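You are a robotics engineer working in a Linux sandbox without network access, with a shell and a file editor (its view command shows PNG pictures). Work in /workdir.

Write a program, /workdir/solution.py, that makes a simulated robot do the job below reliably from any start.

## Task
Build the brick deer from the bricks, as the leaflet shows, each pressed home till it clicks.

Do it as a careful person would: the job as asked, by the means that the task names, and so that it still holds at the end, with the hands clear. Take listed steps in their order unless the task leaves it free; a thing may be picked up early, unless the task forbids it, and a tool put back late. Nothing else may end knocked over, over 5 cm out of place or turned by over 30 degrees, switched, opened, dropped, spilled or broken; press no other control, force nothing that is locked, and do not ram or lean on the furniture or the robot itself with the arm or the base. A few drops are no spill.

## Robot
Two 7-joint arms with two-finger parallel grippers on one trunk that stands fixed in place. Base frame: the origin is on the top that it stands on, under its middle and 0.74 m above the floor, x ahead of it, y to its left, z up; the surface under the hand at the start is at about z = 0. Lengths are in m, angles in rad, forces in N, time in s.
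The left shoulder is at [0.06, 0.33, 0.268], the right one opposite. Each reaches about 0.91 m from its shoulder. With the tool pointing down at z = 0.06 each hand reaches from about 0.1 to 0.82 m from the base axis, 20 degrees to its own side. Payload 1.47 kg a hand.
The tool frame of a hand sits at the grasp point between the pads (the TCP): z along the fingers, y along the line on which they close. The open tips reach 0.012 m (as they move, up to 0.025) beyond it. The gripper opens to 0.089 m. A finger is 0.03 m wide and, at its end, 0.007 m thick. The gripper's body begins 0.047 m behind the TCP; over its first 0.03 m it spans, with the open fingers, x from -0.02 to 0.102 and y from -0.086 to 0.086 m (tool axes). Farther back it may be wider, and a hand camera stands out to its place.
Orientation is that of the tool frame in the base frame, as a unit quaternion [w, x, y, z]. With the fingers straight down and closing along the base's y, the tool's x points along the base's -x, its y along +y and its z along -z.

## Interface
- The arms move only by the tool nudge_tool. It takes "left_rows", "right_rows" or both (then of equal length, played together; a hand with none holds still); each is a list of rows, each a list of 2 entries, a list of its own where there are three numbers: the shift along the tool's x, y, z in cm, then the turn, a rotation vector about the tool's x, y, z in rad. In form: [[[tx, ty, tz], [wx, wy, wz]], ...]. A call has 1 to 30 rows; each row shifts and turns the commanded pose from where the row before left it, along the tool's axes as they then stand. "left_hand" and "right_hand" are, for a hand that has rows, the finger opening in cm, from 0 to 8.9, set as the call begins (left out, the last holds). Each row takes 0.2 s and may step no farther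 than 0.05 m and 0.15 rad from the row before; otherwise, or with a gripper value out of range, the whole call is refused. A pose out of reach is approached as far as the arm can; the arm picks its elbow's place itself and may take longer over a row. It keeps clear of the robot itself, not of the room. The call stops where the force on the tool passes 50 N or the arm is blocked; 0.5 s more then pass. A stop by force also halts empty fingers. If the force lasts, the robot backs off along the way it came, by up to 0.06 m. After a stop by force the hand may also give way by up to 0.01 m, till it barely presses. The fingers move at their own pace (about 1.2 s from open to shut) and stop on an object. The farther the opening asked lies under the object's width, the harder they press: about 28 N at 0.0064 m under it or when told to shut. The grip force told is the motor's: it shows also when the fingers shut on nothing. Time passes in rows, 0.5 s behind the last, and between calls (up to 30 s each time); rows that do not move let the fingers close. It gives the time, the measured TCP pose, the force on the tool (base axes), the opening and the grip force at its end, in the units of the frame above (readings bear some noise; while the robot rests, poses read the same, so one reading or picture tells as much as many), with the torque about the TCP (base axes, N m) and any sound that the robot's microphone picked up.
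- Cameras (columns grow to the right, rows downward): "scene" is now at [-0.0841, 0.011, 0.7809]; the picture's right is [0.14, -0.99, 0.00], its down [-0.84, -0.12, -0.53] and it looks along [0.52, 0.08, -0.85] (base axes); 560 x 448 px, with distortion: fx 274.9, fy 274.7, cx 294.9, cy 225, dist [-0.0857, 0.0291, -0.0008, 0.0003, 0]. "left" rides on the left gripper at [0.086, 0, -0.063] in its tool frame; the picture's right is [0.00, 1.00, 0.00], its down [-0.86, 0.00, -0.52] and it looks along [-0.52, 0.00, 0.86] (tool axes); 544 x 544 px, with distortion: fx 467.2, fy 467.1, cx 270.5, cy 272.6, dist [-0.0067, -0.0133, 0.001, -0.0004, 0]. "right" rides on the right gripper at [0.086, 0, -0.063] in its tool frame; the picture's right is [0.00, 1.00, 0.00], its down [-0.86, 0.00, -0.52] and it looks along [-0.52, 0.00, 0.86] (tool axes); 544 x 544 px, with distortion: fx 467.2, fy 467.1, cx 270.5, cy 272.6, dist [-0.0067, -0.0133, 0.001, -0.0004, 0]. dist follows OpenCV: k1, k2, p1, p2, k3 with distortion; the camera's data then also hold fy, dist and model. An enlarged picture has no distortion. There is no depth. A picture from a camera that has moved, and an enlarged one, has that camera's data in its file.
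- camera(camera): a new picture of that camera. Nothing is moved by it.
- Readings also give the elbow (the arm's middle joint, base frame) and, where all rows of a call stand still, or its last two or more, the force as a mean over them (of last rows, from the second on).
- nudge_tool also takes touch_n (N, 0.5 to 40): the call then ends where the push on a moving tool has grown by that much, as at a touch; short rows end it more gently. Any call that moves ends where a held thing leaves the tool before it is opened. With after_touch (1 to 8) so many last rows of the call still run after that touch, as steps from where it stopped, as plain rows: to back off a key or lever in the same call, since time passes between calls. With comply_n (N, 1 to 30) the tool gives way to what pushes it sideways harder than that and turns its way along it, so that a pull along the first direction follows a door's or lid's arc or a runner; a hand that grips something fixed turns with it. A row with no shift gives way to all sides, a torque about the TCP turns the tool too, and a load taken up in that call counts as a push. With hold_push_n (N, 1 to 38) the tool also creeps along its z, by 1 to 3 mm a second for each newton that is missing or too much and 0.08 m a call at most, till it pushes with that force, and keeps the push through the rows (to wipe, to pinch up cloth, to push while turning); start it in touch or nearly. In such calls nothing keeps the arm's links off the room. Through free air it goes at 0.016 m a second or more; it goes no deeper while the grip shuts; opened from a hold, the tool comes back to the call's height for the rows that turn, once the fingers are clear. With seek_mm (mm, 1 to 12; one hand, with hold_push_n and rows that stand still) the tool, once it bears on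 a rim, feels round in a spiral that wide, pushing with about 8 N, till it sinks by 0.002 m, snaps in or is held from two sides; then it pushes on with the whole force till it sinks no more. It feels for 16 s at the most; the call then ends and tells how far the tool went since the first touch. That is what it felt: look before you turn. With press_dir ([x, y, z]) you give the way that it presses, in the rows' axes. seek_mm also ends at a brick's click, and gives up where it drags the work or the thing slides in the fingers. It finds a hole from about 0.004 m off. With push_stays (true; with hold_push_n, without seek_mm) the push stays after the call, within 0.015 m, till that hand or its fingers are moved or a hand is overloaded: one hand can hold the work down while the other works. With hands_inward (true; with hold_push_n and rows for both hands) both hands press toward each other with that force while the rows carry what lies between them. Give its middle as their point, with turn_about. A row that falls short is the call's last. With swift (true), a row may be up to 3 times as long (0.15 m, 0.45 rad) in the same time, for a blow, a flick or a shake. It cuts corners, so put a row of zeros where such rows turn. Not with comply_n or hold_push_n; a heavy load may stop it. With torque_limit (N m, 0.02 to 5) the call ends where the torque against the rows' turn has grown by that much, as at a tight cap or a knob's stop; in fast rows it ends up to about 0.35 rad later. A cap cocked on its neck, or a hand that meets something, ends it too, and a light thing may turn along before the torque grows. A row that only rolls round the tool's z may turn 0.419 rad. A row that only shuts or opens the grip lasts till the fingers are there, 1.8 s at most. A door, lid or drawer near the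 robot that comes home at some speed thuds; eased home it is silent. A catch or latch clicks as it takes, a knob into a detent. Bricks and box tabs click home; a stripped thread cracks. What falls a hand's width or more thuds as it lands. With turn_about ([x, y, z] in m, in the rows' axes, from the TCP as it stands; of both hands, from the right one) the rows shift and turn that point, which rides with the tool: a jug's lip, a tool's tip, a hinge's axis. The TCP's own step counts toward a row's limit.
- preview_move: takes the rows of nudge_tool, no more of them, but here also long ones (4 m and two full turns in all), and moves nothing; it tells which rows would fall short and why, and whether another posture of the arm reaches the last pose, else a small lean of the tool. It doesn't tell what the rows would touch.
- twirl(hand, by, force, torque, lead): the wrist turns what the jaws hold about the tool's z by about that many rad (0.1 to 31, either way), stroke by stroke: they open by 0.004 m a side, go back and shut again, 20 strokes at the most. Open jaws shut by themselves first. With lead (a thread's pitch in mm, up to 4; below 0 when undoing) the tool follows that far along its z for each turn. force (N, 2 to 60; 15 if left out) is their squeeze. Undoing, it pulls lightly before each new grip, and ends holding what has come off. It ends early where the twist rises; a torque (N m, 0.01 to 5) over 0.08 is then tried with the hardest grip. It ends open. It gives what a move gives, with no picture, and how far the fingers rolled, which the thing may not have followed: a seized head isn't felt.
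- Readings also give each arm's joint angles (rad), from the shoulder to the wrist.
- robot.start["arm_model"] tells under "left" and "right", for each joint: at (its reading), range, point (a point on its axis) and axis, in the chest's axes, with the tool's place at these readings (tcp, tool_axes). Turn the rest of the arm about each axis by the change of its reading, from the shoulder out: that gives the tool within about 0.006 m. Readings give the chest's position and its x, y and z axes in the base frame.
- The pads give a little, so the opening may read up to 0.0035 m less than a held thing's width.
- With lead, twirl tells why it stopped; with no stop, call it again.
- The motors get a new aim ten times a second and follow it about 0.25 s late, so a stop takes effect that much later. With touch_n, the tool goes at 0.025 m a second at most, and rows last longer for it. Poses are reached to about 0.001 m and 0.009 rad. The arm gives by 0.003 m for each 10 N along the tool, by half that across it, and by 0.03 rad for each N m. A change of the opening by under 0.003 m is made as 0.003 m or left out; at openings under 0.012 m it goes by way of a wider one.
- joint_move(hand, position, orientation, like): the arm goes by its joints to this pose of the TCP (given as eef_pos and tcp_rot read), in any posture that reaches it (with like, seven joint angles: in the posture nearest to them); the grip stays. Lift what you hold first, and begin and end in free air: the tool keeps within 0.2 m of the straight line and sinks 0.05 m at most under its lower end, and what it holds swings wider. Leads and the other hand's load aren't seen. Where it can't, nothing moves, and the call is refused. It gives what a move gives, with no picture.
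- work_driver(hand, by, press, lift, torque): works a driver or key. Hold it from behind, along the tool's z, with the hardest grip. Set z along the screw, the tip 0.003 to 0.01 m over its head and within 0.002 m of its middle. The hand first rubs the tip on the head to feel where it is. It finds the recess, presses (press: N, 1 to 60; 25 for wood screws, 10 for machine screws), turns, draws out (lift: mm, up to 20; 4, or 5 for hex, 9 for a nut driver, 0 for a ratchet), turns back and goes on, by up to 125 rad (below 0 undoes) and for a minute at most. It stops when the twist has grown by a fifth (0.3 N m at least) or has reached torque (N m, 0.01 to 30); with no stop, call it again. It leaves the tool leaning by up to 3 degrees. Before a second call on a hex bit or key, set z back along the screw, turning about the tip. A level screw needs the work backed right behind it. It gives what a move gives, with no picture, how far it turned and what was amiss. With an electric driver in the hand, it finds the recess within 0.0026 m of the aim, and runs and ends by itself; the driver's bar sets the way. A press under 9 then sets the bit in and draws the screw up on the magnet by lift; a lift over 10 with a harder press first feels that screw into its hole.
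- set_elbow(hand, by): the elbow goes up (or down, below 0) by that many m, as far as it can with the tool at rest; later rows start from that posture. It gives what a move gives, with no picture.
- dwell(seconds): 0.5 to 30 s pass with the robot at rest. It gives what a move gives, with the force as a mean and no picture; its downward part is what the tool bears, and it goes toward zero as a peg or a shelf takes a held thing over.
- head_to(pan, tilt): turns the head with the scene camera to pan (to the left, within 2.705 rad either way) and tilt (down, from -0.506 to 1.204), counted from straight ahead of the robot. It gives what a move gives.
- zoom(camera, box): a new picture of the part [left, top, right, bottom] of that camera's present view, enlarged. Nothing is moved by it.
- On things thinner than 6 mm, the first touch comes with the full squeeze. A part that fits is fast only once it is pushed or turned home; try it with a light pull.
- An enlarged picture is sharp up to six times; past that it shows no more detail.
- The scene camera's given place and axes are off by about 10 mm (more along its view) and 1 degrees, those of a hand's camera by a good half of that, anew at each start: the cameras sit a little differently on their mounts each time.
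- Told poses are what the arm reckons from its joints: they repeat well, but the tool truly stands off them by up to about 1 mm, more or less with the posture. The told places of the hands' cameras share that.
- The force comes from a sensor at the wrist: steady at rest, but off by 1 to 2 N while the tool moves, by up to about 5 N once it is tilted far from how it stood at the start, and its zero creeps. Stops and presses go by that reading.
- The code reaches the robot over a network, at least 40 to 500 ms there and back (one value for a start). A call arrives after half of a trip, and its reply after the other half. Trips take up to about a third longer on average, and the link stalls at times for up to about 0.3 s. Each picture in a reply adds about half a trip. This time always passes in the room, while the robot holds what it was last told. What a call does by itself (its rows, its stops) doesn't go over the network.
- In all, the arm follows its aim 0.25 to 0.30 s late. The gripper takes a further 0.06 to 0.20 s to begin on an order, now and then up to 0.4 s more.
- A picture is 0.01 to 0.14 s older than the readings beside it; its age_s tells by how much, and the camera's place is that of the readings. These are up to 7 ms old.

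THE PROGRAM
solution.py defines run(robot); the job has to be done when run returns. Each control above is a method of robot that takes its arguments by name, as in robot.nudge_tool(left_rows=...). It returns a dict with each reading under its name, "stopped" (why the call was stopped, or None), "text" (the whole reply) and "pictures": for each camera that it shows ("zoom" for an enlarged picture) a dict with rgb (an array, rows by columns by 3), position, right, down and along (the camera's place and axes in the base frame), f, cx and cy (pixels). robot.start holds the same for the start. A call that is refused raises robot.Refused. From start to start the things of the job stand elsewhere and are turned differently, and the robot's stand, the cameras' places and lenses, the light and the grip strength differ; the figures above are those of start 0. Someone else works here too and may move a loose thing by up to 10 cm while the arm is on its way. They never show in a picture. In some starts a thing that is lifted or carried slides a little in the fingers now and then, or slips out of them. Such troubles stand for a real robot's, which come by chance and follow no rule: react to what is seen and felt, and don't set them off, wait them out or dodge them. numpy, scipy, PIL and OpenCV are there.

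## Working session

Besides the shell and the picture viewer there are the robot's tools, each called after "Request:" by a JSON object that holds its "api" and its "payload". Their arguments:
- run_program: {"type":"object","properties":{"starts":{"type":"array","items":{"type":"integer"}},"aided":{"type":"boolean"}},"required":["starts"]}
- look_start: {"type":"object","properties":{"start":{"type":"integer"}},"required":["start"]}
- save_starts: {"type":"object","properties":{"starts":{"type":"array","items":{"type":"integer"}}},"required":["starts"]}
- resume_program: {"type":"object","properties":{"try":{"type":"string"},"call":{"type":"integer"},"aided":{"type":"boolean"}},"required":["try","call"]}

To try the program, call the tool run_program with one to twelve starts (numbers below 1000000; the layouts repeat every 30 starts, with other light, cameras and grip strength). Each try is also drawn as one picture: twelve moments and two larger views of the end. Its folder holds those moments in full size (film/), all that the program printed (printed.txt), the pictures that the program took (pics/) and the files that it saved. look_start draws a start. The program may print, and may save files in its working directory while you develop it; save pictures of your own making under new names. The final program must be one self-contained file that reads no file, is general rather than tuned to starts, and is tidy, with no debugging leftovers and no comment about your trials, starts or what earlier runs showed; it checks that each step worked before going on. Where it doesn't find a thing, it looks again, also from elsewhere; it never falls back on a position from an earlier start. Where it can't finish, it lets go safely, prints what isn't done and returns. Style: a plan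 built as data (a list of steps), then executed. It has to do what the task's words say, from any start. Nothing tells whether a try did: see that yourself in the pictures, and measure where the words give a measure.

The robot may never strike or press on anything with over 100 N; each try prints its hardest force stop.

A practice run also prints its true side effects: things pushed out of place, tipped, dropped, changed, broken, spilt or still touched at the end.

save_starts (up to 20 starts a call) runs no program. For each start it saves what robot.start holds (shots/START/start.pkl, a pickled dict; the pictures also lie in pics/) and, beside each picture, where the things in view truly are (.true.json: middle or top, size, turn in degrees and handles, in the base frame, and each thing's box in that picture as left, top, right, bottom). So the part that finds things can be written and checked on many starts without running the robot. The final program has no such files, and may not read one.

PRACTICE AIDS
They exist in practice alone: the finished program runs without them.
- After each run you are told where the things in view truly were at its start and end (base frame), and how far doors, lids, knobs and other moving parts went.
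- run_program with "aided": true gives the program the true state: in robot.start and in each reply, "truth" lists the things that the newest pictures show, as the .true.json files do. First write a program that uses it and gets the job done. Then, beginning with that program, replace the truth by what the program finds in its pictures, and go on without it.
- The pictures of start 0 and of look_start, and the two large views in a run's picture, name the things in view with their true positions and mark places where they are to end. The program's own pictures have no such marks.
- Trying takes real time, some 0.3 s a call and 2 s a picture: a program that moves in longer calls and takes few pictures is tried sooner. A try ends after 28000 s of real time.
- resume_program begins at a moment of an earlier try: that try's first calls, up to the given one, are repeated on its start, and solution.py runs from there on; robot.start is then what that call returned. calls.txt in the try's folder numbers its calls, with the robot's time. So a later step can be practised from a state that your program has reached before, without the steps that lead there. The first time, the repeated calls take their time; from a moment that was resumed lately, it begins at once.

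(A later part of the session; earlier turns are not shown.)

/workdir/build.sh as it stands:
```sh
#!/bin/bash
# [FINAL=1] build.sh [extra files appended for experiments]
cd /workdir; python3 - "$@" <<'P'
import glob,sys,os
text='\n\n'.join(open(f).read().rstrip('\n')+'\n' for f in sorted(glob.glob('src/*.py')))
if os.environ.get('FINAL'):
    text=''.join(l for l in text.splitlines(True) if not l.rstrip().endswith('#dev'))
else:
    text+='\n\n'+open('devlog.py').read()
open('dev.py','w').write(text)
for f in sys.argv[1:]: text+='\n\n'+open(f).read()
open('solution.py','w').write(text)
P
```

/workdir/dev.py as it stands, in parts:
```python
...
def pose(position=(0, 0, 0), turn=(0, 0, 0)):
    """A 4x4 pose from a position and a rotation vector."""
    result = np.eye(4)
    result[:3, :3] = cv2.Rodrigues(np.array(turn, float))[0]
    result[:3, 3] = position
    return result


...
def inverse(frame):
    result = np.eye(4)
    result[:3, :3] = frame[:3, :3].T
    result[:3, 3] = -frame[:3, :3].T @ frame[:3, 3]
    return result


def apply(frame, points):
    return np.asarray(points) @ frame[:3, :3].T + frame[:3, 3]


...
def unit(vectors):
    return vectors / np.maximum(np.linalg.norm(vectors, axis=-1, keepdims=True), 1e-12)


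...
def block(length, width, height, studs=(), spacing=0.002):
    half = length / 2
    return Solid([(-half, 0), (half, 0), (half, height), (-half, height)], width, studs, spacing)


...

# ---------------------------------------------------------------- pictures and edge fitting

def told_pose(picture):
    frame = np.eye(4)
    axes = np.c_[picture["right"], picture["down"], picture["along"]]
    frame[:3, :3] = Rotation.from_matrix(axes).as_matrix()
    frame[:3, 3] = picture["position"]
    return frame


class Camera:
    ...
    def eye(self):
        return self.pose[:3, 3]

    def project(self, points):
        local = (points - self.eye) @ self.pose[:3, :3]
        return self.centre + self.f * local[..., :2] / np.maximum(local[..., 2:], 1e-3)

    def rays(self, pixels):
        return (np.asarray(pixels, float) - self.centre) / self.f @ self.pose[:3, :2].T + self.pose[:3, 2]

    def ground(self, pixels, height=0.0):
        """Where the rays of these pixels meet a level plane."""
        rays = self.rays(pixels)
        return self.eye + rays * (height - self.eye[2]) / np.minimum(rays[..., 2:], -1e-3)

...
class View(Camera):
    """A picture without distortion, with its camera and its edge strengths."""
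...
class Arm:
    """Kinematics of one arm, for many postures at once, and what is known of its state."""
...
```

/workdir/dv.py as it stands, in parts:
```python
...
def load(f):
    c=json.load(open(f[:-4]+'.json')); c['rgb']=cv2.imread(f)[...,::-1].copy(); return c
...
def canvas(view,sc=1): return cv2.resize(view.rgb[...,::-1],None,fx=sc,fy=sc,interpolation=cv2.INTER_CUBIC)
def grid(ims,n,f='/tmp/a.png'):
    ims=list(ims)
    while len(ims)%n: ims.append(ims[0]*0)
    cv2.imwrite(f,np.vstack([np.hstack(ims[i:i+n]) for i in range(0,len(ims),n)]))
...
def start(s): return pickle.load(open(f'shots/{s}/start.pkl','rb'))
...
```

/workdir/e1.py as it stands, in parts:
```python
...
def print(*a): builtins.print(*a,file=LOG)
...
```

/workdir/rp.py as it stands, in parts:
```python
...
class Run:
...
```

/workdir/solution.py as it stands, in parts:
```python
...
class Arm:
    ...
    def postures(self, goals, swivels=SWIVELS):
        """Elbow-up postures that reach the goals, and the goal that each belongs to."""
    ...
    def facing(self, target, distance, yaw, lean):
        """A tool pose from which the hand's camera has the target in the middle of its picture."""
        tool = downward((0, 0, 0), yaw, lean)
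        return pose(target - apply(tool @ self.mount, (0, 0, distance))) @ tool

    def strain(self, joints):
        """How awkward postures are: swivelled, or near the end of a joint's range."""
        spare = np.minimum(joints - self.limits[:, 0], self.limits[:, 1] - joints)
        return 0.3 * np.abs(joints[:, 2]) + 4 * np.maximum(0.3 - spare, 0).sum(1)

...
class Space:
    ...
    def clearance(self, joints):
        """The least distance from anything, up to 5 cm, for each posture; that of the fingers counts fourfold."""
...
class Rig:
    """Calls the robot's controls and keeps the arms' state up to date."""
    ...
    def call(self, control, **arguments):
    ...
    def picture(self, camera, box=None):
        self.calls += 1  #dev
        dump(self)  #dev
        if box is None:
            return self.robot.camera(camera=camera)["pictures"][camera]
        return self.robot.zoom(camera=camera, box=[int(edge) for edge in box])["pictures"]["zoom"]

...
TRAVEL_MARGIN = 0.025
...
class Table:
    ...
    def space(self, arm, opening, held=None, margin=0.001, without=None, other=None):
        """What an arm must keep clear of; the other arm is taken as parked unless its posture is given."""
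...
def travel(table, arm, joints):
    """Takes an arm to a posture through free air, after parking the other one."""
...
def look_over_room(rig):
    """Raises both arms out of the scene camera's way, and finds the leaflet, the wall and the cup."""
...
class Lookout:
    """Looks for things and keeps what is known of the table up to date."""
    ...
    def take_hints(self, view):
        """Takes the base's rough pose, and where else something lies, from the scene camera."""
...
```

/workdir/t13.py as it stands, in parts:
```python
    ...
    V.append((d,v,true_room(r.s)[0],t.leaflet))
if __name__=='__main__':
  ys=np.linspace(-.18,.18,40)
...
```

```bash
cd /workdir && sed -n 216,420p src/80_builder.py; cat devlog.py rp.py dv.py ed.py an.py
```

```text
            self.rig.bear(arm, start[:3, 3], (-load[0], -load[1], min(6, 2 + limit - load[2])))
        self.table.base = pose((arm.tool - start)[:3, 3] * (1, 1, 0)) @ self.table.base

    def seat(self, arm, step):
        """Feels the held brick onto its studs and presses it down; tells whether it clicked home."""
        rig = self.rig
        home = self.line_up(arm, step)
        zero, top, clicks = arm.force, -np.inf, rig.clicks

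        def height():
            return arm.tool[2, 3] - top + STUD_HEIGHT

        def allowed():
            nonlocal clicks
            if height() > CLICK_HEIGHT:
                clicks = rig.clicks
            if rig.clicks > clicks:
                return 0
            return LIGHT_PUSH if height() > MOUTH_HEIGHT else min(GRIP_LIMIT, 6 + 4 * step.studs)

        for offset in OFFSETS:
            self.steady(arm, raised(home, LAST_HEIGHT) @ pose(offset))
            lead = arm.lead()
            self.touch(arm, zero)
            log("  touch", (1000 * (arm.tool - home)[2, 3]).round(2), p6(inverse(home) @ arm.tool)[:2], arm.force - zero)  #dev
            if height() < STUD_HEIGHT + 0.0005:
                self.press(arm, zero, allowed)
            if height() < MOUTH_HEIGHT:
                self.ease(arm, lead)
                log("   ease", arm.force - zero, (1000 * height()).round(2), rig.clicks > clicks)  #dev
                keep = arm.held, self.table.base; log("  BIAS", step.kind, p6(inverse(self.sight(arm, step)) @ arm.tool)); arm.held, self.table.base = keep  #dev
                return rig.clicks > clicks
            top = max(top, arm.tool[2, 3])
            home = self.sight(arm, step, height())
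            self.ease(arm, lead, 0.0013)
        raise Setback("the brick does not go onto its studs")

    def put(self, arm, step, way):
        """Carries the held brick to its seat, presses it on and lets go."""
        table = self.table
        see_work(self.carry(arm, way.joints), arm, table, step, 0.007)
        opening = arm.opening + SNUG
        self.check_way(arm, table.space(arm, opening), [self.home(arm, step)])
        self.good_grip = False
        self.clicked = self.seat(arm, step)
        self.rig.set_fingers(arm, opening)
        arm.held = None
        table.built.append(Body(KINDS[step.kind].solid, seat_of(step)))
        self.rise()

    def firm(self, step, spot, limit, opening=0.0):
        """Presses with the fingertips on the studs over a spot of the base plate; tells whether something clicked."""
        rig, table, clicks = self.rig, self.table, self.rig.clicks
        over = np.add(spot, (0, 0, STUD_HEIGHT + finger_reach(opening) + 0.006))
        tools = [downward(over, yaw) for yaw in VIEW_YAWS[::4 if opening else 2]]
        options = [(cheapest(approaches(table.space(arm, opening), [table.base @ tool for tool in tools])), arm) for arm in rig.arms]
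        way, arm = min(((way, arm) for way, arm in options if way), key=lambda pair: pair[0].cost + gap(pair[1].tool, table.base)[0], default=(None, None))
        if way is None:
            raise Setback("no hand can press there")
        tool = inverse(table.base) @ way.goal
        rig.set_fingers(arm, opening)
        travel(table, arm, way.joints)
        see_work(self.lookout.survey(arm), arm, table, step, 0.007)
        self.creep(arm, table.base @ tool)
        zero, lead = arm.force, arm.lead()
        self.touch(arm, zero)
        self.press(arm, zero, lambda: limit)
        self.ease(arm, lead, 0.002)
        self.rise()
        return rig.clicks > clicks

    def confirm(self, step):
        """Presses the last brick home if it has not clicked yet, and checks by sight that it sits in its seat."""
        table = self.table
        if not self.clicked:
            top = apply(seat_of(step), KINDS[step.kind].solid.studs.mean(0))
            self.clicked = self.firm(step, top, min(FINGERTIP_LIMIT, 7 + 4.5 * step.studs))
        arm = min(self.rig.arms, key=lambda arm: gap(arm.tool, table.base)[0])
        for _ in range(3):
            found = see_work(self.lookout.survey(arm), arm, table, step, 0.005)
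            table.base = levelled(table.base)
            own = found.agrees[found.outline.owner == found.outline.owner.max()]
            log("  confirm", len(own), own.mean().round(2))  #dev
            if own.mean() > 0.45:
                return True
            arm = self.lookout.face_base(self.rig.arms, [arm.tool])
        table.built.pop()
        table.interest[table.near(table.base[:3, 3], 0.25)] += 0.5
        return False

    def lay_down(self, arm, step):
        """Sets the held brick down on the table, where it can be taken with a good grip."""
        rig, table = self.rig, self.table
        way = self.planner.laying(arm, step, inverse(arm.held.pose), arm.opening)
        if way is None:
            raise Setback(f"there is no place to lay the {step.kind}")
        place = way.goal @ arm.held.pose
        log(" lay", p6(place))  #dev
        self.carry(arm, way.joints)
        goal = place @ inverse(arm.held.pose)
        self.check_way(arm, table.space(arm, arm.opening + ROOMY, arm.held), [just_over(goal), raised(goal, 0.003)])
        self.creep(arm, raised(goal, 0.005))
        rig.glide(arm, raised(goal, -0.001), touch_n=2)
        self.check_hold(arm)
        rig.set_fingers(arm, arm.opening + ROOMY)
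        arm.held = None
        table.loose.append(Loose(step.kind, place, 0.25))
        self.rise()

    def recover(self):
        """Notes a lost brick, lifts the hands out of tight places, and finds the base again if it was lost."""
        rig, table = self.rig, self.table
        table.base = levelled(table.base)
        for arm in rig.arms:
            if arm.held is not None and not self.holds(arm):
                log("  LOST at", p6(arm.tool), arm.opening)  #dev
                table.interest[table.near(arm.tool[:3, 3], 0.15)] += 1
                arm.held = None
                rig.set_fingers(arm, min(arm.opening + SNUG, WIDE_OPEN))
        if self.descent is not None:
            self.rise()
        if self.base_lost:
            self.lookout.locate_base()
            self.base_lost = False

    def advance(self, step):
        """Has one go at a step; a brick that is not gripped right for its seat is laid down to be taken anew."""
        planner = self.planner
        if self.holder() is None:
            if not self.lookout.search([step]):
                raise Setback(f"no {step.kind} is to be found")
            bricks = [brick for brick in self.table.loose if brick.kind == step.kind]
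            self.take(planner.direct(step, bricks) or planner.relay(step, bricks))
        arm = self.holder()
        way = planner.seating(arm, step, inverse(arm.held.pose), arm.opening) if self.good_grip else None
        if way is None:
            self.lay_down(arm, step)
        else:
            self.put(arm, step, way)

    def build(self, step):
        """Does a step of the plan, trying again after setbacks; tells whether it is done."""
        count = len(self.table.built)
        for _ in range(TRIES):
            log("STEP", step.name, "call", self.rig.calls)  #dev
            try:
                self.recover()
                if len(self.table.built) == count:
                    self.advance(step)
                if len(self.table.built) > count and self.confirm(step):
                    return True
            except Setback as setback:
                log("SETBACK", setback)  #dev
                self.base_lost |= isinstance(setback, BaseMoved)
                print(f"{step.name}: {setback}")
        return False

    def leave(self, step):
        """Lays down what is still held and takes the hands away."""
        self.base_lost = False
        self.recover()
        if self.holder() is not None:
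            self.lay_down(self.holder(), step)
        for arm in self.rig.arms:
            travel(self.table, arm, arm.parked())


def prepare(rig):
    """Gets to know the room and the cameras."""
    table, view = look_over_room(rig)
    lookout = Lookout(rig, table)
    if not lookout.take_hints(view):
        lookout.spot_base()
    for arm in rig.arms:
        lookout.calibrate(arm)
    lookout.study_leaflet()
    return Builder(rig, table, lookout)


def run(robot):
    undone = list(PLAN)
    try:
        builder = prepare(Rig(robot))
        while undone and builder.build(undone[0]):
            undone.pop(0)
        for firming in FIRMINGS if builder.rig.pops and not undone else ():
            spot = (firming.x * PITCH, firming.y * PITCH, firming.level * PLATE)
            builder.firm(firming.step, spot, firming.force, firming.opening)
        builder.leave(undone[0] if undone else None)
    except Setback as setback:
        print("Stopped:", setback)
    print("Not done: " + ", ".join(step.name for step in undone) if undone else "The deer is built.")
import time, os
np.set_printoptions(precision=4, suppress=True, linewidth=200)
LOG = []
PICS = [3]
def p6(T): return np.r_[T[:3, 3] * 1000, np.degrees(turn_of(T))].round(2)
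def log(*a):
    if not LOG: LOG.append(open('log.txt' if __name__ != 'dev' else '/tmp/log.txt', 'w'))
    print(*a, file=LOG[0], flush=True)
import pickle
SOLIDS = {k: v.solid for k, v in KINDS.items()}
def name_of(solid): return [k for k, v in SOLIDS.items() if v is solid][0]
def dump(rig):
    t = getattr(rig, 'table', None)
    if t is None or not LOG or __name__ == 'dev': return
    rig.shots = getattr(rig, 'shots', 0) + 1
    st = dict(call=rig.calls, pan=rig.pan, arms=[{k: getattr(a, k) for k in 'tool joints opening force correction tint mount'.split()} for a in rig.arms],
              held=[a.held and (name_of(a.held.solid), a.held.pose) for a in rig.arms], built=len(t.built), loose=[tuple(b) for b in t.loose],
              table={k: getattr(t, k) for k in 'leaflet wall cups base'.split()}, cells=np.float32(t.cells) if rig.shots == 1 else None, interest=np.float16(t.interest))
    with open('states.pkl', 'ab') as f: pickle.dump(st, f)
def restore(rig, st, cells):
    t = Table(rig, st['table']['leaflet'], st['table']['wall'], st['table']['cups']); t.__dict__.update(st['table'])
    t.cells, t.interest, t.patience = np.float64(cells), np.float64(st['interest']) + 1e-6, np.ones(len(cells))
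    t.built = [Body(KINDS[s.kind].solid, seat_of(s)) for s in PLAN[:st['built']]]; t.loose = [Loose(*b) for b in st['loose']]; rig.pan = st['pan']
    for a, d, h in zip(rig.arms, st['arms'], st['held']):
        a.__dict__.update(d); a.held = h and Body(SOLIDS[h[0]], h[1])
    return t
from dv import *
import dev
class R:
    class Refused(Exception): pass
class Run:
    def __init__(self,d):
        self.d=d=glob.glob('runs/'+d+'*')[0] if not d.startswith('runs') else d; self.s=int(d.split('start')[1].split('_')[0]); self.st=[]
        with open(d+'/states.pkl','rb') as f:
            try:
                while 1: self.st.append(pickle.load(f))
            except EOFError: pass
        self.fs=sorted(glob.glob(d+'/pics/*.png'),key=lambda f:int(f.split('/')[-1].split('_')[0]))[-len(self.st):]
        k=self.s if os.path.exists(f'shots/{self.s}') else self.s%30
        self.start=start(k)
    def index(self,call): return int(np.argmin([abs(s['call']-call) for s in self.st]))
    def at(self,i):
        r=R(); r.start=self.start; rig=Rig(r); t=restore(rig,self.st[i],self.st[0]['cells']); lo=Lookout(rig,t); b=Builder(rig,t,lo)
        pic=load(self.fs[i]); rig.picture=lambda *a,**k: pic
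        arm=min(rig.arms,key=lambda a:np.linalg.norm((a.tool@a.mount)[:3,3]-pic['position']))
        b.carried=arm.held and name_of(arm.held.solid)
        return rig,t,lo,b,arm,View(pic,arm.correction,arm.tint)
import json,pickle,glob,sys,time
from dev import *
np.set_printoptions(precision=4,suppress=True,linewidth=170)
def load(f):
    c=json.load(open(f[:-4]+'.json')); c['rgb']=cv2.imread(f)[...,::-1].copy(); return c
def drawfit(img,view,ft,sc=1):
    uv=view.project(apply(ft.pose,ft.outline.points))
    for (u,v),a in zip(uv,ft.agrees):
        cv2.circle(img,(int(((u+.5)*sc-.5)*16),int(((v+.5)*sc-.5)*16)),16,(0,255,255) if a>0.4 else (0,0,255),-1,cv2.LINE_AA,4)
def canvas(view,sc=1): return cv2.resize(view.rgb[...,::-1],None,fx=sc,fy=sc,interpolation=cv2.INTER_CUBIC)
def grid(ims,n,f='/tmp/a.png'):
    ims=list(ims)
    while len(ims)%n: ims.append(ims[0]*0)
    cv2.imwrite(f,np.vstack([np.hstack(ims[i:i+n]) for i in range(0,len(ims),n)]))
def p6(T): return np.r_[T[:3,3]*1000,np.degrees(turn_of(T))].round(2)
NAMES={'black two-by-two brick':'black 2x2','brown two-by-two brick':'brown 2x2','white two-by-two brick':'white 2x2','white two-by-two sloped brick':'white slope','brown two-by-three brick':'brown 2x3','brown two-by-six brick':'brown 2x6','brown two-by-four building plate':'brown 2x4 plate','beige one-by-two brick':'beige 1x2','beige one-by-four building plate':'beige 1x4 plate','green base plate':'base'}
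def truth(s):
    th={}
    for k in [s]+[int(d.split('/')[1]) for d in glob.glob('shots/*') if int(d.split('/')[1])%30==s%30]:
      for f in glob.glob(f'shots/{k}/pics/*.true.json'):
        for t in json.load(open(f))['things']:
            if not any(n==t['name'] and np.hypot(c[0]-t['centre'][0],c[1]-t['centre'][1])<.025 for n,c in th): th[(t['name'],tuple(t['centre']))]=t
    return [(NAMES.get(t['name'],t['name']),flat(t['centre'][0],t['centre'][1],np.radians(t['yaw']))) for t in th.values()]
def start(s): return pickle.load(open(f'shots/{s}/start.pkl','rb'))
def blocked_of(st,v,pad=0.018):
    balls=[head_post(st['head pan, tilt'][0])[1]]
    for n in ('left','right'):
        a=Arm(n,st); c,r=a.balls(a.joints[None],a.opening); balls.append(np.c_[c[0],r+pad])
    return v.ball_mask(np.vstack(balls))
def true_room(s):
    L=dict(truth(s))['leaflet']@flat(0,0,np.pi/2)
    yaw=np.round(yaw_of(L)/(np.pi/4))*np.pi/4
    return L,flat(L[0,3],L[1,3],yaw)@pose((0.12,0,0))
def rundata(d):
    s=int(d.split('start')[1]); st=start(s); fs=sorted(glob.glob(d+'/pics/*.png'))[3:]
    return s,st,fs
def sub(f,a,b,n=1):
    f='/workdir/src/'+[x for x in __import__('os').listdir('/workdir/src') if x.startswith(f)][0]
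    s=open(f).read(); assert s.count(a)>=1,(f,a); open(f,'w').write(s.replace(a,b) if n==0 else s.replace(a,b,n))
def between(f,a,b,new):
    f='/workdir/src/'+[x for x in __import__('os').listdir('/workdir/src') if x.startswith(f)][0]
    s=open(f).read(); i=s.index(a); j=s.index(b,i) if b else len(s); open(f,'w').write(s[:i]+new+s[j:])
import re,sys,glob
for d in sys.argv[1:]:
  for f in sorted(glob.glob(f'runs/{d}*/log.txt')):
    name='';out=[];goes=0;last=None
    for l in open(f):
        l=l.rstrip()
        m=None
        if l.startswith('STEP'):
            if goes>2: out.append(f'{name}: {goes} goes')
            goes=0; name=l[5:].split(' call')[0][:14]+'@'+l.split()[-1]
        elif l.startswith('  touch'): goes+=1
        elif l.startswith('SETBACK'): m=l[8:70]
        elif 'HEARD' in l and ("['heard: click']" not in l or 'stopped' in l): m=l.split()[1]+' '+l[l.index('['):]
        elif l.startswith('   ease') and 'False' in l: m='noclick '+l.split(']')[-1]
        elif l.startswith('  confirm') and float(l.split()[-1])<0.6: m=l.strip()
        elif l.startswith(' lay') or l.startswith('  LOST') or l.startswith('  creep'): m=re.sub(r'\s+',' ',l.strip())[:48]
        if m and m!=last: out.append(f'{name}: {m}'); last=m
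    if goes>2: out.append(f'{name}: {goes} goes')
    print(f.split('/')[1]); [print('   ',o) for o in out[:25]]
```

```bash
cd /workdir && cat > post1.py <<'E'
from rp import *
import sys
ims=[]
for name in sys.argv[1:]:
    r=Run(name); best=[]
    for i,f in enumerate(r.fs):
        if 'zoom' in f or 'scene' in f: continue
        c=json.load(open(f[:-4]+'.json')); T=told_pose(c); p=apply(inverse(T),(0.03,0,0.1))
        if p[2]>0.1 and abs(p[0]/p[2])<0.4 and -0.45<p[1]/p[2]<0.2: best.append((round(p[2],2),i,np.round(T[:3,3],2).tolist()))
    print(name,r.st[0]['pan'],r.st[-1]['pan'],sorted(best)[:8])
E
python3 post1.py 023_start1_ 023_start8 023_start10 023_start11 023_start17 023_start25 023_start2_ 023_start3 2>&1 | cut -c1-420; ls runs | tail -12
```

```text
Traceback (most recent call last):
  File "/workdir/post1.py", line 5, in <module>
    r=Run(name); best=[]
  File "/workdir/rp.py", line 7, in __init__
    self.d=d=glob.glob('runs/'+d+'*')[0] if not d.startswith('runs') else d; self.s=int(d.split('start')[1].split('_')[0]); self.st=[]
             ~~~~~~~~~~~~~~~~~~~~~~~~^^^
IndexError: list index out of range
022_start22
022_start25
022_start29
022_start8
023_start1
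023_start10
023_start11
023_start17
023_start2
023_start25
023_start3
023_start8
```

```bash
cd /workdir && python3 post1.py runs/023_start{1,8,10,11,17,25,2,3} runs/022_start{22,29} 2>&1 | cut -c1-330
```

```text
runs/023_start1 0.164 0.164 []
runs/023_start8 0.248 0.248 []
runs/023_start10 0.18 0.18 [(np.float64(0.32), 62, [-0.03, 0.11, 0.42]), (np.float64(0.32), 71, [0.03, 0.07, 0.42]), (np.float64(0.32), 114, [0.03, 0.07, 0.42]), (np.float64(0.32), 187, [0.07, 0.01, 0.42])]
runs/023_start11 -0.068 -0.068 []
runs/023_start17 0.03 0.03 []
runs/023_start25 -0.098 -0.098 []
runs/023_start2 -0.014 -0.014 []
runs/023_start3 -0.005 -0.005 []
runs/022_start22 0.286 0.286 []
runs/022_start29 -0.108 -0.108 []
```

```bash
cd /workdir && cp solution.py keep_023.py && cat > e_post.py <<'E'
def run(robot):
    rig = Rig(robot)
    table, view = look_over_room(rig)
    lookout = Lookout(rig, table)
    lookout.take_hints(view)
    for arm, yaw in ((rig.arms[0], 0.9), (rig.arms[1], -0.2)):
        goals = [arm.facing(np.array((0.02, 0, 0.09)), d, y, l) for d in (0.36, 0.42) for y in yaw + np.linspace(-0.6, 0.6, 7) for l in (-0.3, -0.15, 0.0)]
        joints, which = arm.postures(goals)
        ok = table.space(arm, arm.opening, None, TRAVEL_MARGIN).clearance(joints) > 0.03
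        joints = joints[ok]
        travel(table, arm, joints[np.argmin(arm.strain(joints))])
        for pan in (0.0, 1.2, -1.2):
            rig.call("head_to", pan=pan, tilt=1.0)
            rig.picture(arm.name)
    rig.call("head_to", pan=0.0, tilt=1.0)
E
./build.sh e_post.py
```

```text
(no output)
```

Request:
{"api": "run_program", "payload": {"starts": [10]}}

```text
start 10: the program ran to its end; ended at 35 s after 23 calls; force stops 0; side effects: none; picture: runs/024_start10/film.png
truly, at the start (base frame, m): green base plate middle [0.403, -0.14, 0.005], turned -168.0 degrees; black two-by-two brick middle [0.577, 0.044, 0.012], turned 169.0 degrees; black two-by-two brick middle [0.244, 0.009, 0.012], turned 120.0 degrees; brown two-by-two brick middle [0.712, -0.013, 0.012], turned 60.0 degrees; brown two-by-two brick middle [0.479, 0.066, 0.012], turned -175.0 degrees; brown two-by-six brick middle [0.644, 0.041, 0.012], turned -75.0 degrees; white two-by-two sloped brick middle [0.305, 0.012, 0.012], turned -14.0 degrees; white two-by-two brick middle [0.087, 0.021, 0.012], turned -65.0 degrees; brown two-by-two brick middle [0.395, -0.017, 0.012], turned -50.0 degrees; brown two-by-three brick middle [0.192, 0.152, 0.012], turned 126.0 degrees; brown two-by-four building plate middle [0.796, -0.139, 0.005], turned 110.0 degrees; beige one-by-two brick middle [0.306, 0.1, 0.012], turned -65.0 degrees; beige one-by-two brick middle [0.627, -0.162, 0.012], turned -8.0 degrees; beige one-by-four building plate middle [0.473, -0.033, 0.005], turned -178.0 degrees; beige one-by-four building plate middle [0.098, 0.181, 0.005], turned -110.0 degrees; leaflet middle [0.377, 0.353, 0.133], turned -3.0 degrees
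truly, at the end (base frame, m): green base plate middle [0.403, -0.14, 0.005], turned -168.0 degrees; black two-by-two brick middle [0.577, 0.044, 0.012], turned 169.0 degrees; black two-by-two brick middle [0.244, 0.009, 0.012], turned 120.0 degrees; brown two-by-two brick middle [0.712, -0.013, 0.012], turned 60.0 degrees; brown two-by-two brick middle [0.479, 0.066, 0.012], turned -175.0 degrees; brown two-by-six brick middle [0.644, 0.041, 0.012], turned -75.0 degrees; white two-by-two sloped brick middle [0.305, 0.012, 0.012], turned -14.0 degrees; white two-by-two brick middle [0.087, 0.021, 0.012], turned -65.0 degrees; brown two-by-two brick middle [0.395, -0.017, 0.012], turned -50.0 degrees; brown two-by-three brick middle [0.192, 0.152, 0.012], turned 126.0 degrees; brown two-by-four building plate middle [0.796, -0.139, 0.005], turned 110.0 degrees; beige one-by-two brick middle [0.306, 0.1, 0.012], turned -65.0 degrees; beige one-by-two brick middle [0.627, -0.162, 0.012], turned -8.0 degrees; beige one-by-four building plate middle [0.473, -0.033, 0.005], turned -178.0 degrees; beige one-by-four building plate middle [0.098, 0.181, 0.005], turned -110.0 degrees
```

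```bash
cd /workdir && ls runs/024_start10/pics && python3 - <<'E'
from dv import *
fs=sorted(glob.glob('runs/024_start10/pics/*.png'))[-6:]
grid([cv2.imread(f) for f in fs],3)
for f in fs: print(json.load(open(f[:-4]+'.json'))['position'])
E
```

```text
000_left.json
000_left.png
000_right.json
000_right.png
000_scene.json
000_scene.png
004_scene.json
004_scene.png
009_left.json
009_left.png
011_left.json
011_left.png
014_left.json
014_left.png
021_right.json
021_right.png
024_right.json
024_right.png
026_right.json
026_right.png
[0.2603, 0.2024, 0.3686]
[0.2603, 0.2024, 0.3686]
[0.2603, 0.2024, 0.3686]
[0.2069, -0.1945, 0.3291]
[0.2069, -0.1945, 0.3291]
[0.2069, -0.1945, 0.3291]
```

View /tmp/a.png

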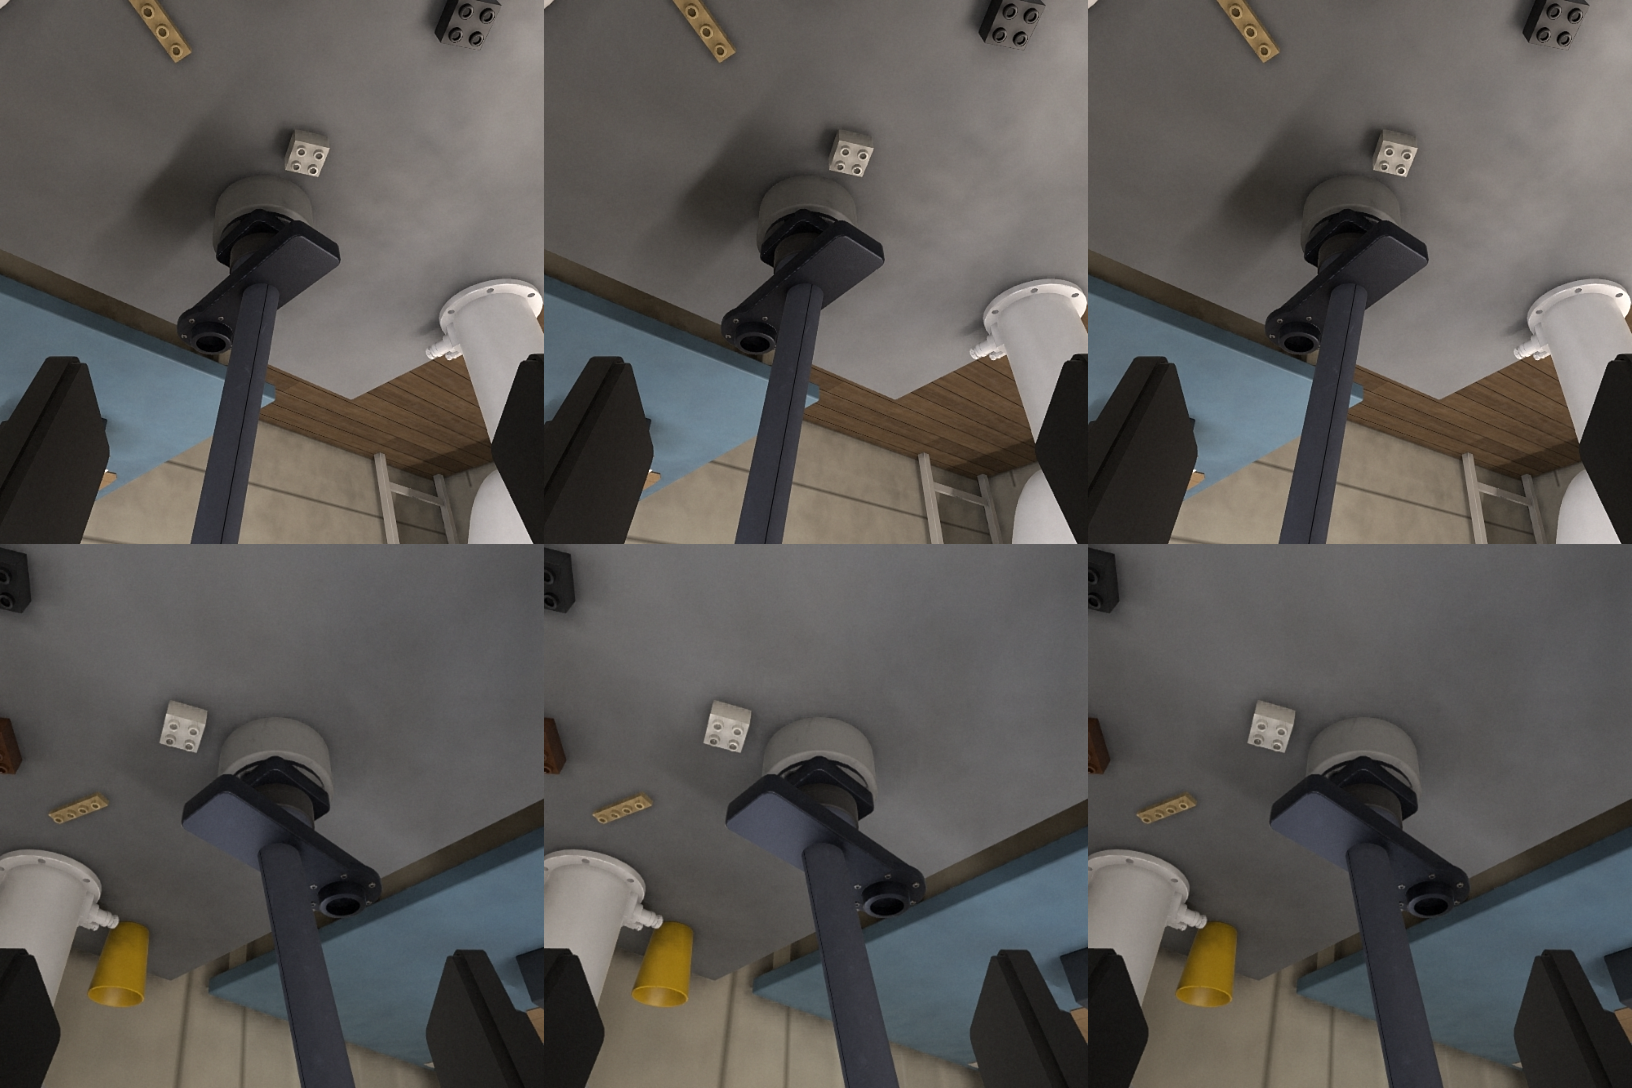

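```bash
cd /workdir && cat > post2.py <<'E'
from rp import *
r=Run('runs/023_start10'); A=r.st[-1]['arms']
fs=sorted(glob.glob('runs/024_start10/pics/*.png'))[-6:]
vs=[View(load(fs[0]),A[0]['correction']),View(load(fs[3]),A[1]['correction'])]
def tri(a,b):
    M=np.zeros((3,3));y=np.zeros(3)
    for v,p in zip(vs,(a,b)):
        d=unit(v.rays(p));P=np.eye(3)-np.outer(d,d);M+=P;y+=P@v.eye
    x=np.linalg.solve(M,y); return x,[np.round(v.project(x)-p,1) for v,p in zip(vs,(a,b))]
if __name__=='__main__':
    ims=[]
    for v,(x0,y0) in zip(vs,((160,160),(160,160))):
        im=cv2.resize(np.uint8(np.clip((v.rgb[y0:y0+240,x0:x0+240,::-1]/255.)**0.55*255,0,255)),None,fx=3.5,fy=3.5,interpolation=cv2.INTER_CUBIC)
        for k in range(0,240,20):
            cv2.putText(im,str(x0+k),(int(k*3.5),12),0,.4,(0,0,255));cv2.putText(im,str(y0+k),(0,int(k*3.5)+4),0,.4,(0,0,255))
            for j in range(0,240,20): cv2.circle(im,(int(k*3.5+1),int(j*3.5+1)),1,(0,255,0),-1)
        ims.append(im)
    grid(ims,2)
E
python3 post2.py
```

```text
(no output)
```

View /tmp/a.png

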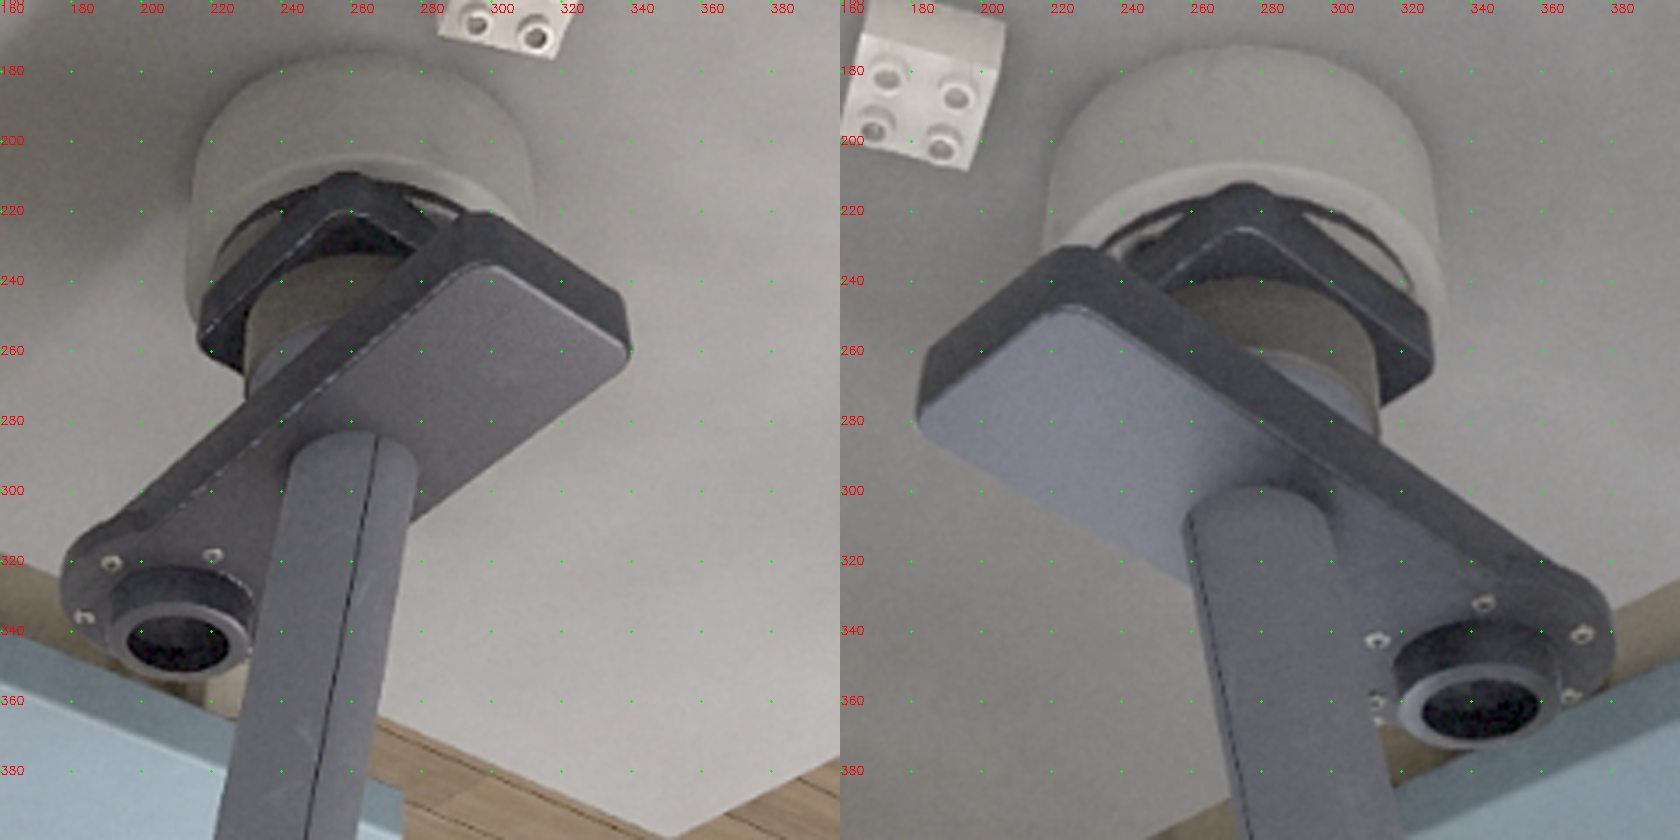

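```bash
cd /workdir && cat > post3.py <<'E'
from post2 import *
print('+x+y top',tri((299,233.5),(176,281)))
print('+x-y top',tri((342,260.5),(222,244.5)))
print('flange centre',tri((210.5,343),(342.5,362)))
print('pole base',tri((260.5,295),(276,310)))
print('brick',tri((306,163),(181,193)))
for z in (0.1,0.105,0.11,0.115): print(z,vs[0].ground((298,218.5),z),vs[1].ground((224,227.5),z))
print('foot',[v.ground(p,0.0) for v,p in zip(vs,((262,174),(272,172.5)))])
print('pole', [ (v.eye, unit(v.rays(p))) for v,p in zip(vs,((214,540),(327,540)))])
E
python3 post3.py
```

```text
+x+y top (array([0.0745, 0.0242, 0.1077]), [array([ 0.7, -1. ]), array([0.8, 1. ])])
+x-y top (array([ 0.0736, -0.0249,  0.1061]), [array([ 0.8, -1.1]), array([1. , 1.3])])
flange centre (array([-0.0806, -0.0001,  0.1187]), [array([ 0.2, -0.5]), array([0.3, 0.5])])
pole base (array([-0.0024, -0.    ,  0.1067]), [array([ 0.9, -1.7]), array([1.2, 2. ])])
brick (array([0.0856, 0.0198, 0.0228]), [array([ 1. , -1.3]), array([1.1, 1.4])])
0.1 [0.0795 0.03   0.1   ] [ 0.0803 -0.0333  0.1   ]
0.105 [0.0826 0.0331 0.105 ] [ 0.0831 -0.037   0.105 ]
0.11 [0.0857 0.0363 0.11  ] [ 0.0859 -0.0407  0.11  ]
0.115 [0.0889 0.0394 0.115 ] [ 0.0886 -0.0444  0.115 ]
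foot [array([0.0371, 0.0319, 0.    ]), array([ 0.0367, -0.0351,  0.    ])]
pole [(array([0.2489, 0.2012, 0.3714]), array([-0.813 , -0.5429, -0.2105])), (array([ 0.2049, -0.1996,  0.325 ]), array([-0.7594,  0.6158, -0.2098]))]
```

```bash
cd /workdir && cat > post4.py <<'E'
from dv import *
ims=[]
S=sorted(range(60),key=lambda s:start(s)['head pan, tilt'][0])
for s in [S[0],S[2],S[10],S[20],S[40],S[50],S[57],S[59],17,47,10,40]:
    st=start(s); v=View(st['pictures']['scene'])
    im=np.uint8(255*(canvas(v,4)/255.)**.6)
    b=block(0.182,0.05,0.014,spacing=0.004); 
    for p in v.project(apply(pose((-0.016,0,0.093)),b.points)): cv2.circle(im,(int(p[0]*4+2),int(p[1]*4+2)),1,(0,0,255),-1)
    c=v.project(np.array([0.04,0,0.1]))*4; x0=int(np.clip(c[0]-200,0,im.shape[1]-400)); im=im[-330:,x0:x0+400].copy()
    cv2.putText(im,f"{s} {st['head pan, tilt']} {st['chest position'][2]}",(5,20),0,.5,(0,255,0)); ims.append(im)
grid(ims,4)
E
python3 post4.py
```

```text
(no output)
```

View /tmp/a.png

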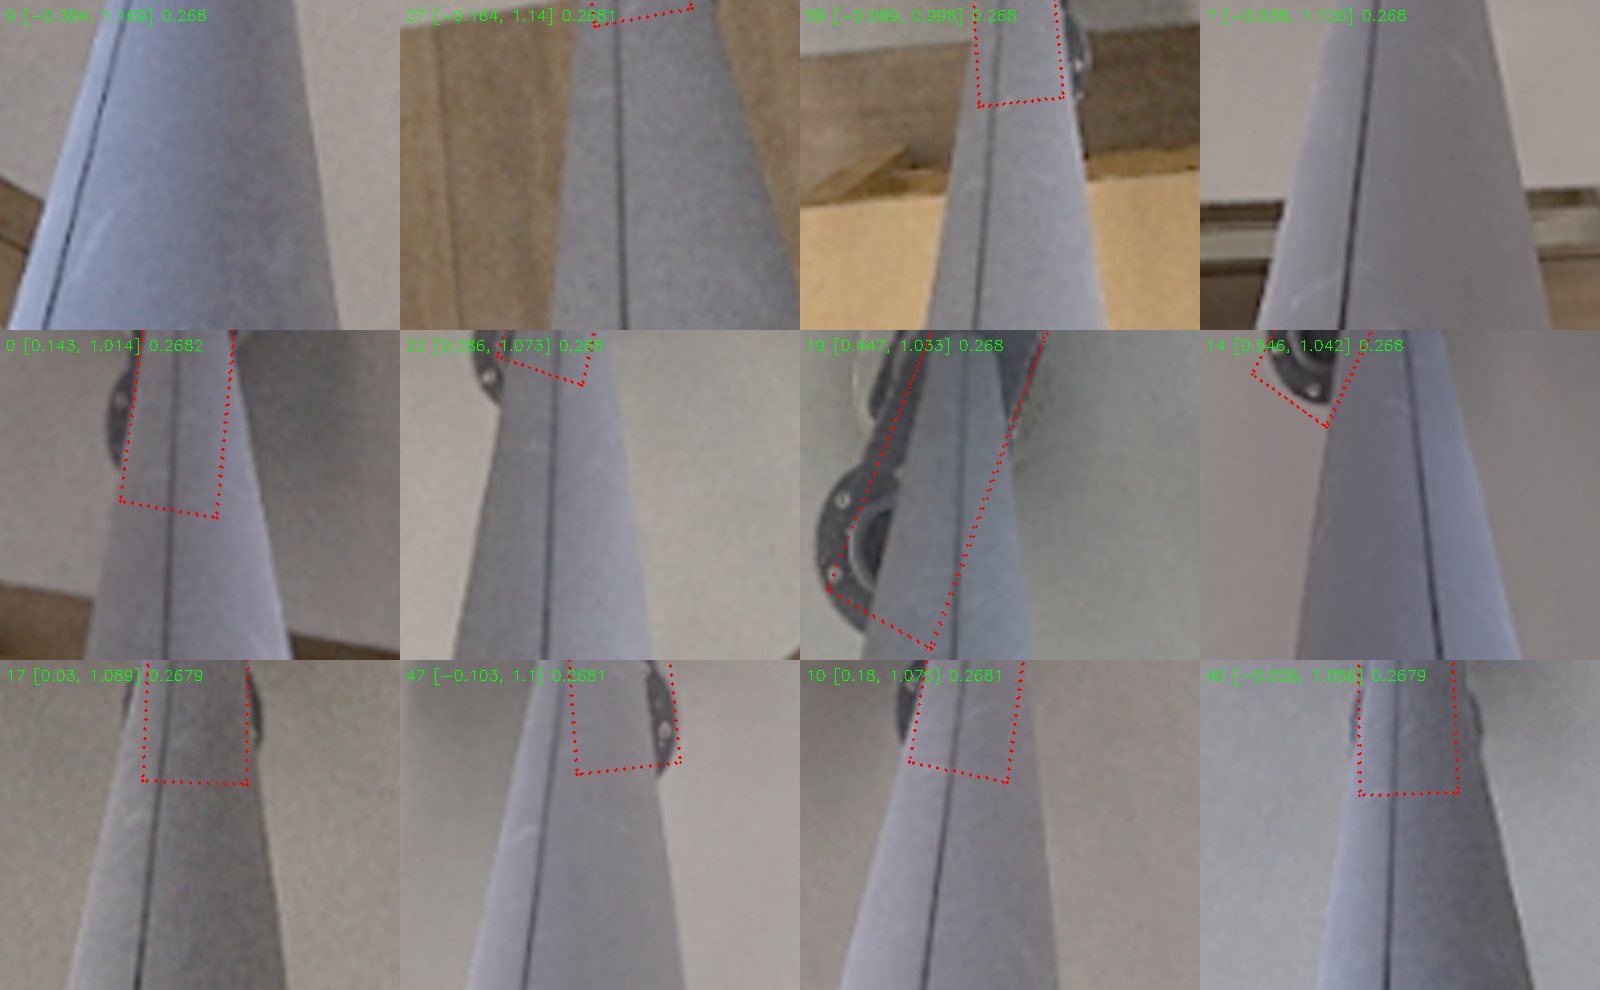

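```bash
cd /workdir; grep -h -i "refus" runs/*/log.txt runs/*/printed.txt | cut -c1-400 | sort | uniq -c; grep -n -B2 -A1 -i "refus" runs/023_start8/calls.txt | cut -c1-420 | head -20; grep -n -B3 -A1 -i "refus" runs/023_start10/calls.txt | cut -c1-420 | head -8; cat t6.py
```

```text
     11 SETBACK joint_move was refused: it found no way there; nothing moved
      1 Stopped: joint_move was refused: it found no way there; nothing moved
      1 chest: joint_move was refused: it found no way there; nothing moved
     10 hind hoof: joint_move was refused: it found no way there; nothing moved
from dv import *
class R:
    class Refused(Exception): pass
def world(s):
    r=R(); r.start=start(s); rig=Rig(r); L,W=true_room(s); tr=truth(s)
    t=Table(rig,L,W@pose((-.01,0,0)),[p for k,p in tr if k=='plastic cup']); t.base=dict(tr)['base']
    t.loose=[Loose(k,p,.2) for k,p in tr if k in KINDS]
    return rig,t,Planner(rig,t)
if __name__=='__main__':
  for s in range(int(sys.argv[1]),int(sys.argv[2])):
    out=[]
    for flip in (0,1):
        rig,t,pl=world(s); t.base=t.base@flat(0,0,np.pi*flip); line=''; t0=time.time(); n=len(t.loose)
        for st in PLAN:
            bs=[b for b in t.loose if b.kind==st.kind]
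            if not bs: line+='?'; t.built.append(Body(KINDS[st.kind].solid,seat_of(st))); continue
            tk=pl.direct(st,bs)
            if tk: line+=tk.arm.name[0]; b=tk.brick
            else:
                dummy=Loose(st.kind,np.eye(4),0)
                ok=any(pl.seating(a,st,g.tool,g.width) for a in rig.arms for g in grips(dummy,UPRIGHT))
                tks=[x for b in bs for x in pl.takes(b,FETCHING_LEANS)]
                line+='P' if not ok else '+' if tks else 'X'; b=tks[0].brick if tks else bs[0]
            t.loose=[x for x in t.loose if x is not b]; t.built.append(Body(KINDS[st.kind].solid,seat_of(st)))
        out.append(line)
    print(s,n,*out,t.base[:2,3].round(2),round(time.time()-t0,1),flush=True)
```

```bash
cd /workdir && tail -5 runs/023_start8/calls.txt | cut -c1-400; sed -n '/STEP hind hoof/,$p' runs/023_start8/log.txt | head -24 | cut -c1-200; python3 - <<'E'
from rp import *
r=Run('runs/023_start8')
for s in r.st[-3:]: print(s['call'],[a['joints'].round(2) for a in s['arms']])
print(Arm('left',r.start).limits.T)
E
grep -h joint_move runs/023_start*/calls.txt | head -2 | cut -c1-400
```

```text
64 119.0 s nudge_tool
65 120.2 s nudge_tool
66 121.3 s nudge_tool
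67 124.0 s joint_move
68 125.4 s joint_move
STEP hind hoof call 26
  travel left 1 0.11 [0.05 0.05]
  survey left 5 6 known 5 green 0.0
  travel left 1 0.03 [0.05 0.05]
  survey left 6 3 known 10 green 0.0
 take black 2x2 right [187.08 467.58  -0.02   0.    -0.    35.46] 0.75 0.032 0.86
  travel left 1 0.0 [0.05 0.05]
  travel right 1 0.03 [0.05 0.05]
  gone black 2x2 [187.08 467.58  -0.02   0.    -0.    35.46]
  survey right 0 1 known 9 green 0.0
SETBACK the black 2x2 is not where it was
STEP hind hoof call 36
  travel right 1 0.01 [0.05 0.05]
  travel left 1 0.02 [0.05 0.05]
  survey left 5 2 known 12 green 0.0
 take black 2x2 left [ 352.23 -265.64   -0.01   -0.     -0.      0.5 ] 0.0 0.032 0.0
  travel left 1 0.01 [0.05 0.05]
  gone black 2x2 [ 352.23 -265.64   -0.01   -0.     -0.      0.5 ]
  survey left 1 0 known 11 green 0.0
SETBACK the black 2x2 is not where it was
STEP hind hoof call 45
  travel left 1 0.03 [0.05 0.05]
  travel right 1 0.05 [0.05 0.05]
  survey right 2 2 known 11 green 0.0
53 [array([-0.01, -0.41,  0.29,  1.28,  0.13,  2.2 , -0.44]), array([ 1.39,  0.49,  0.04,  1.32,  0.08,  0.8 , -0.2 ])]
60 [array([ 0.65,  0.68, -1.23,  2.38,  0.36,  1.61,  2.62]), array([-0.02, -0.42,  0.29,  1.29,  0.13,  2.19, -0.19])]
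62 [array([ 0.72,  0.68, -1.21,  2.56,  0.41,  1.47,  2.6 ]), array([-0.02, -0.42,  0.29,  1.29,  0.13,  2.19, -0.19])]
[[-2.9743 -1.9446 -2.9743  0.56   -2.9743 -1.5781 -2.9043]
 [ 2.9743  1.9795  2.9743  3.1091  2.9743  3.0267  2.9043]]
1 1.6 s joint_move
2 3.2 s joint_move
```

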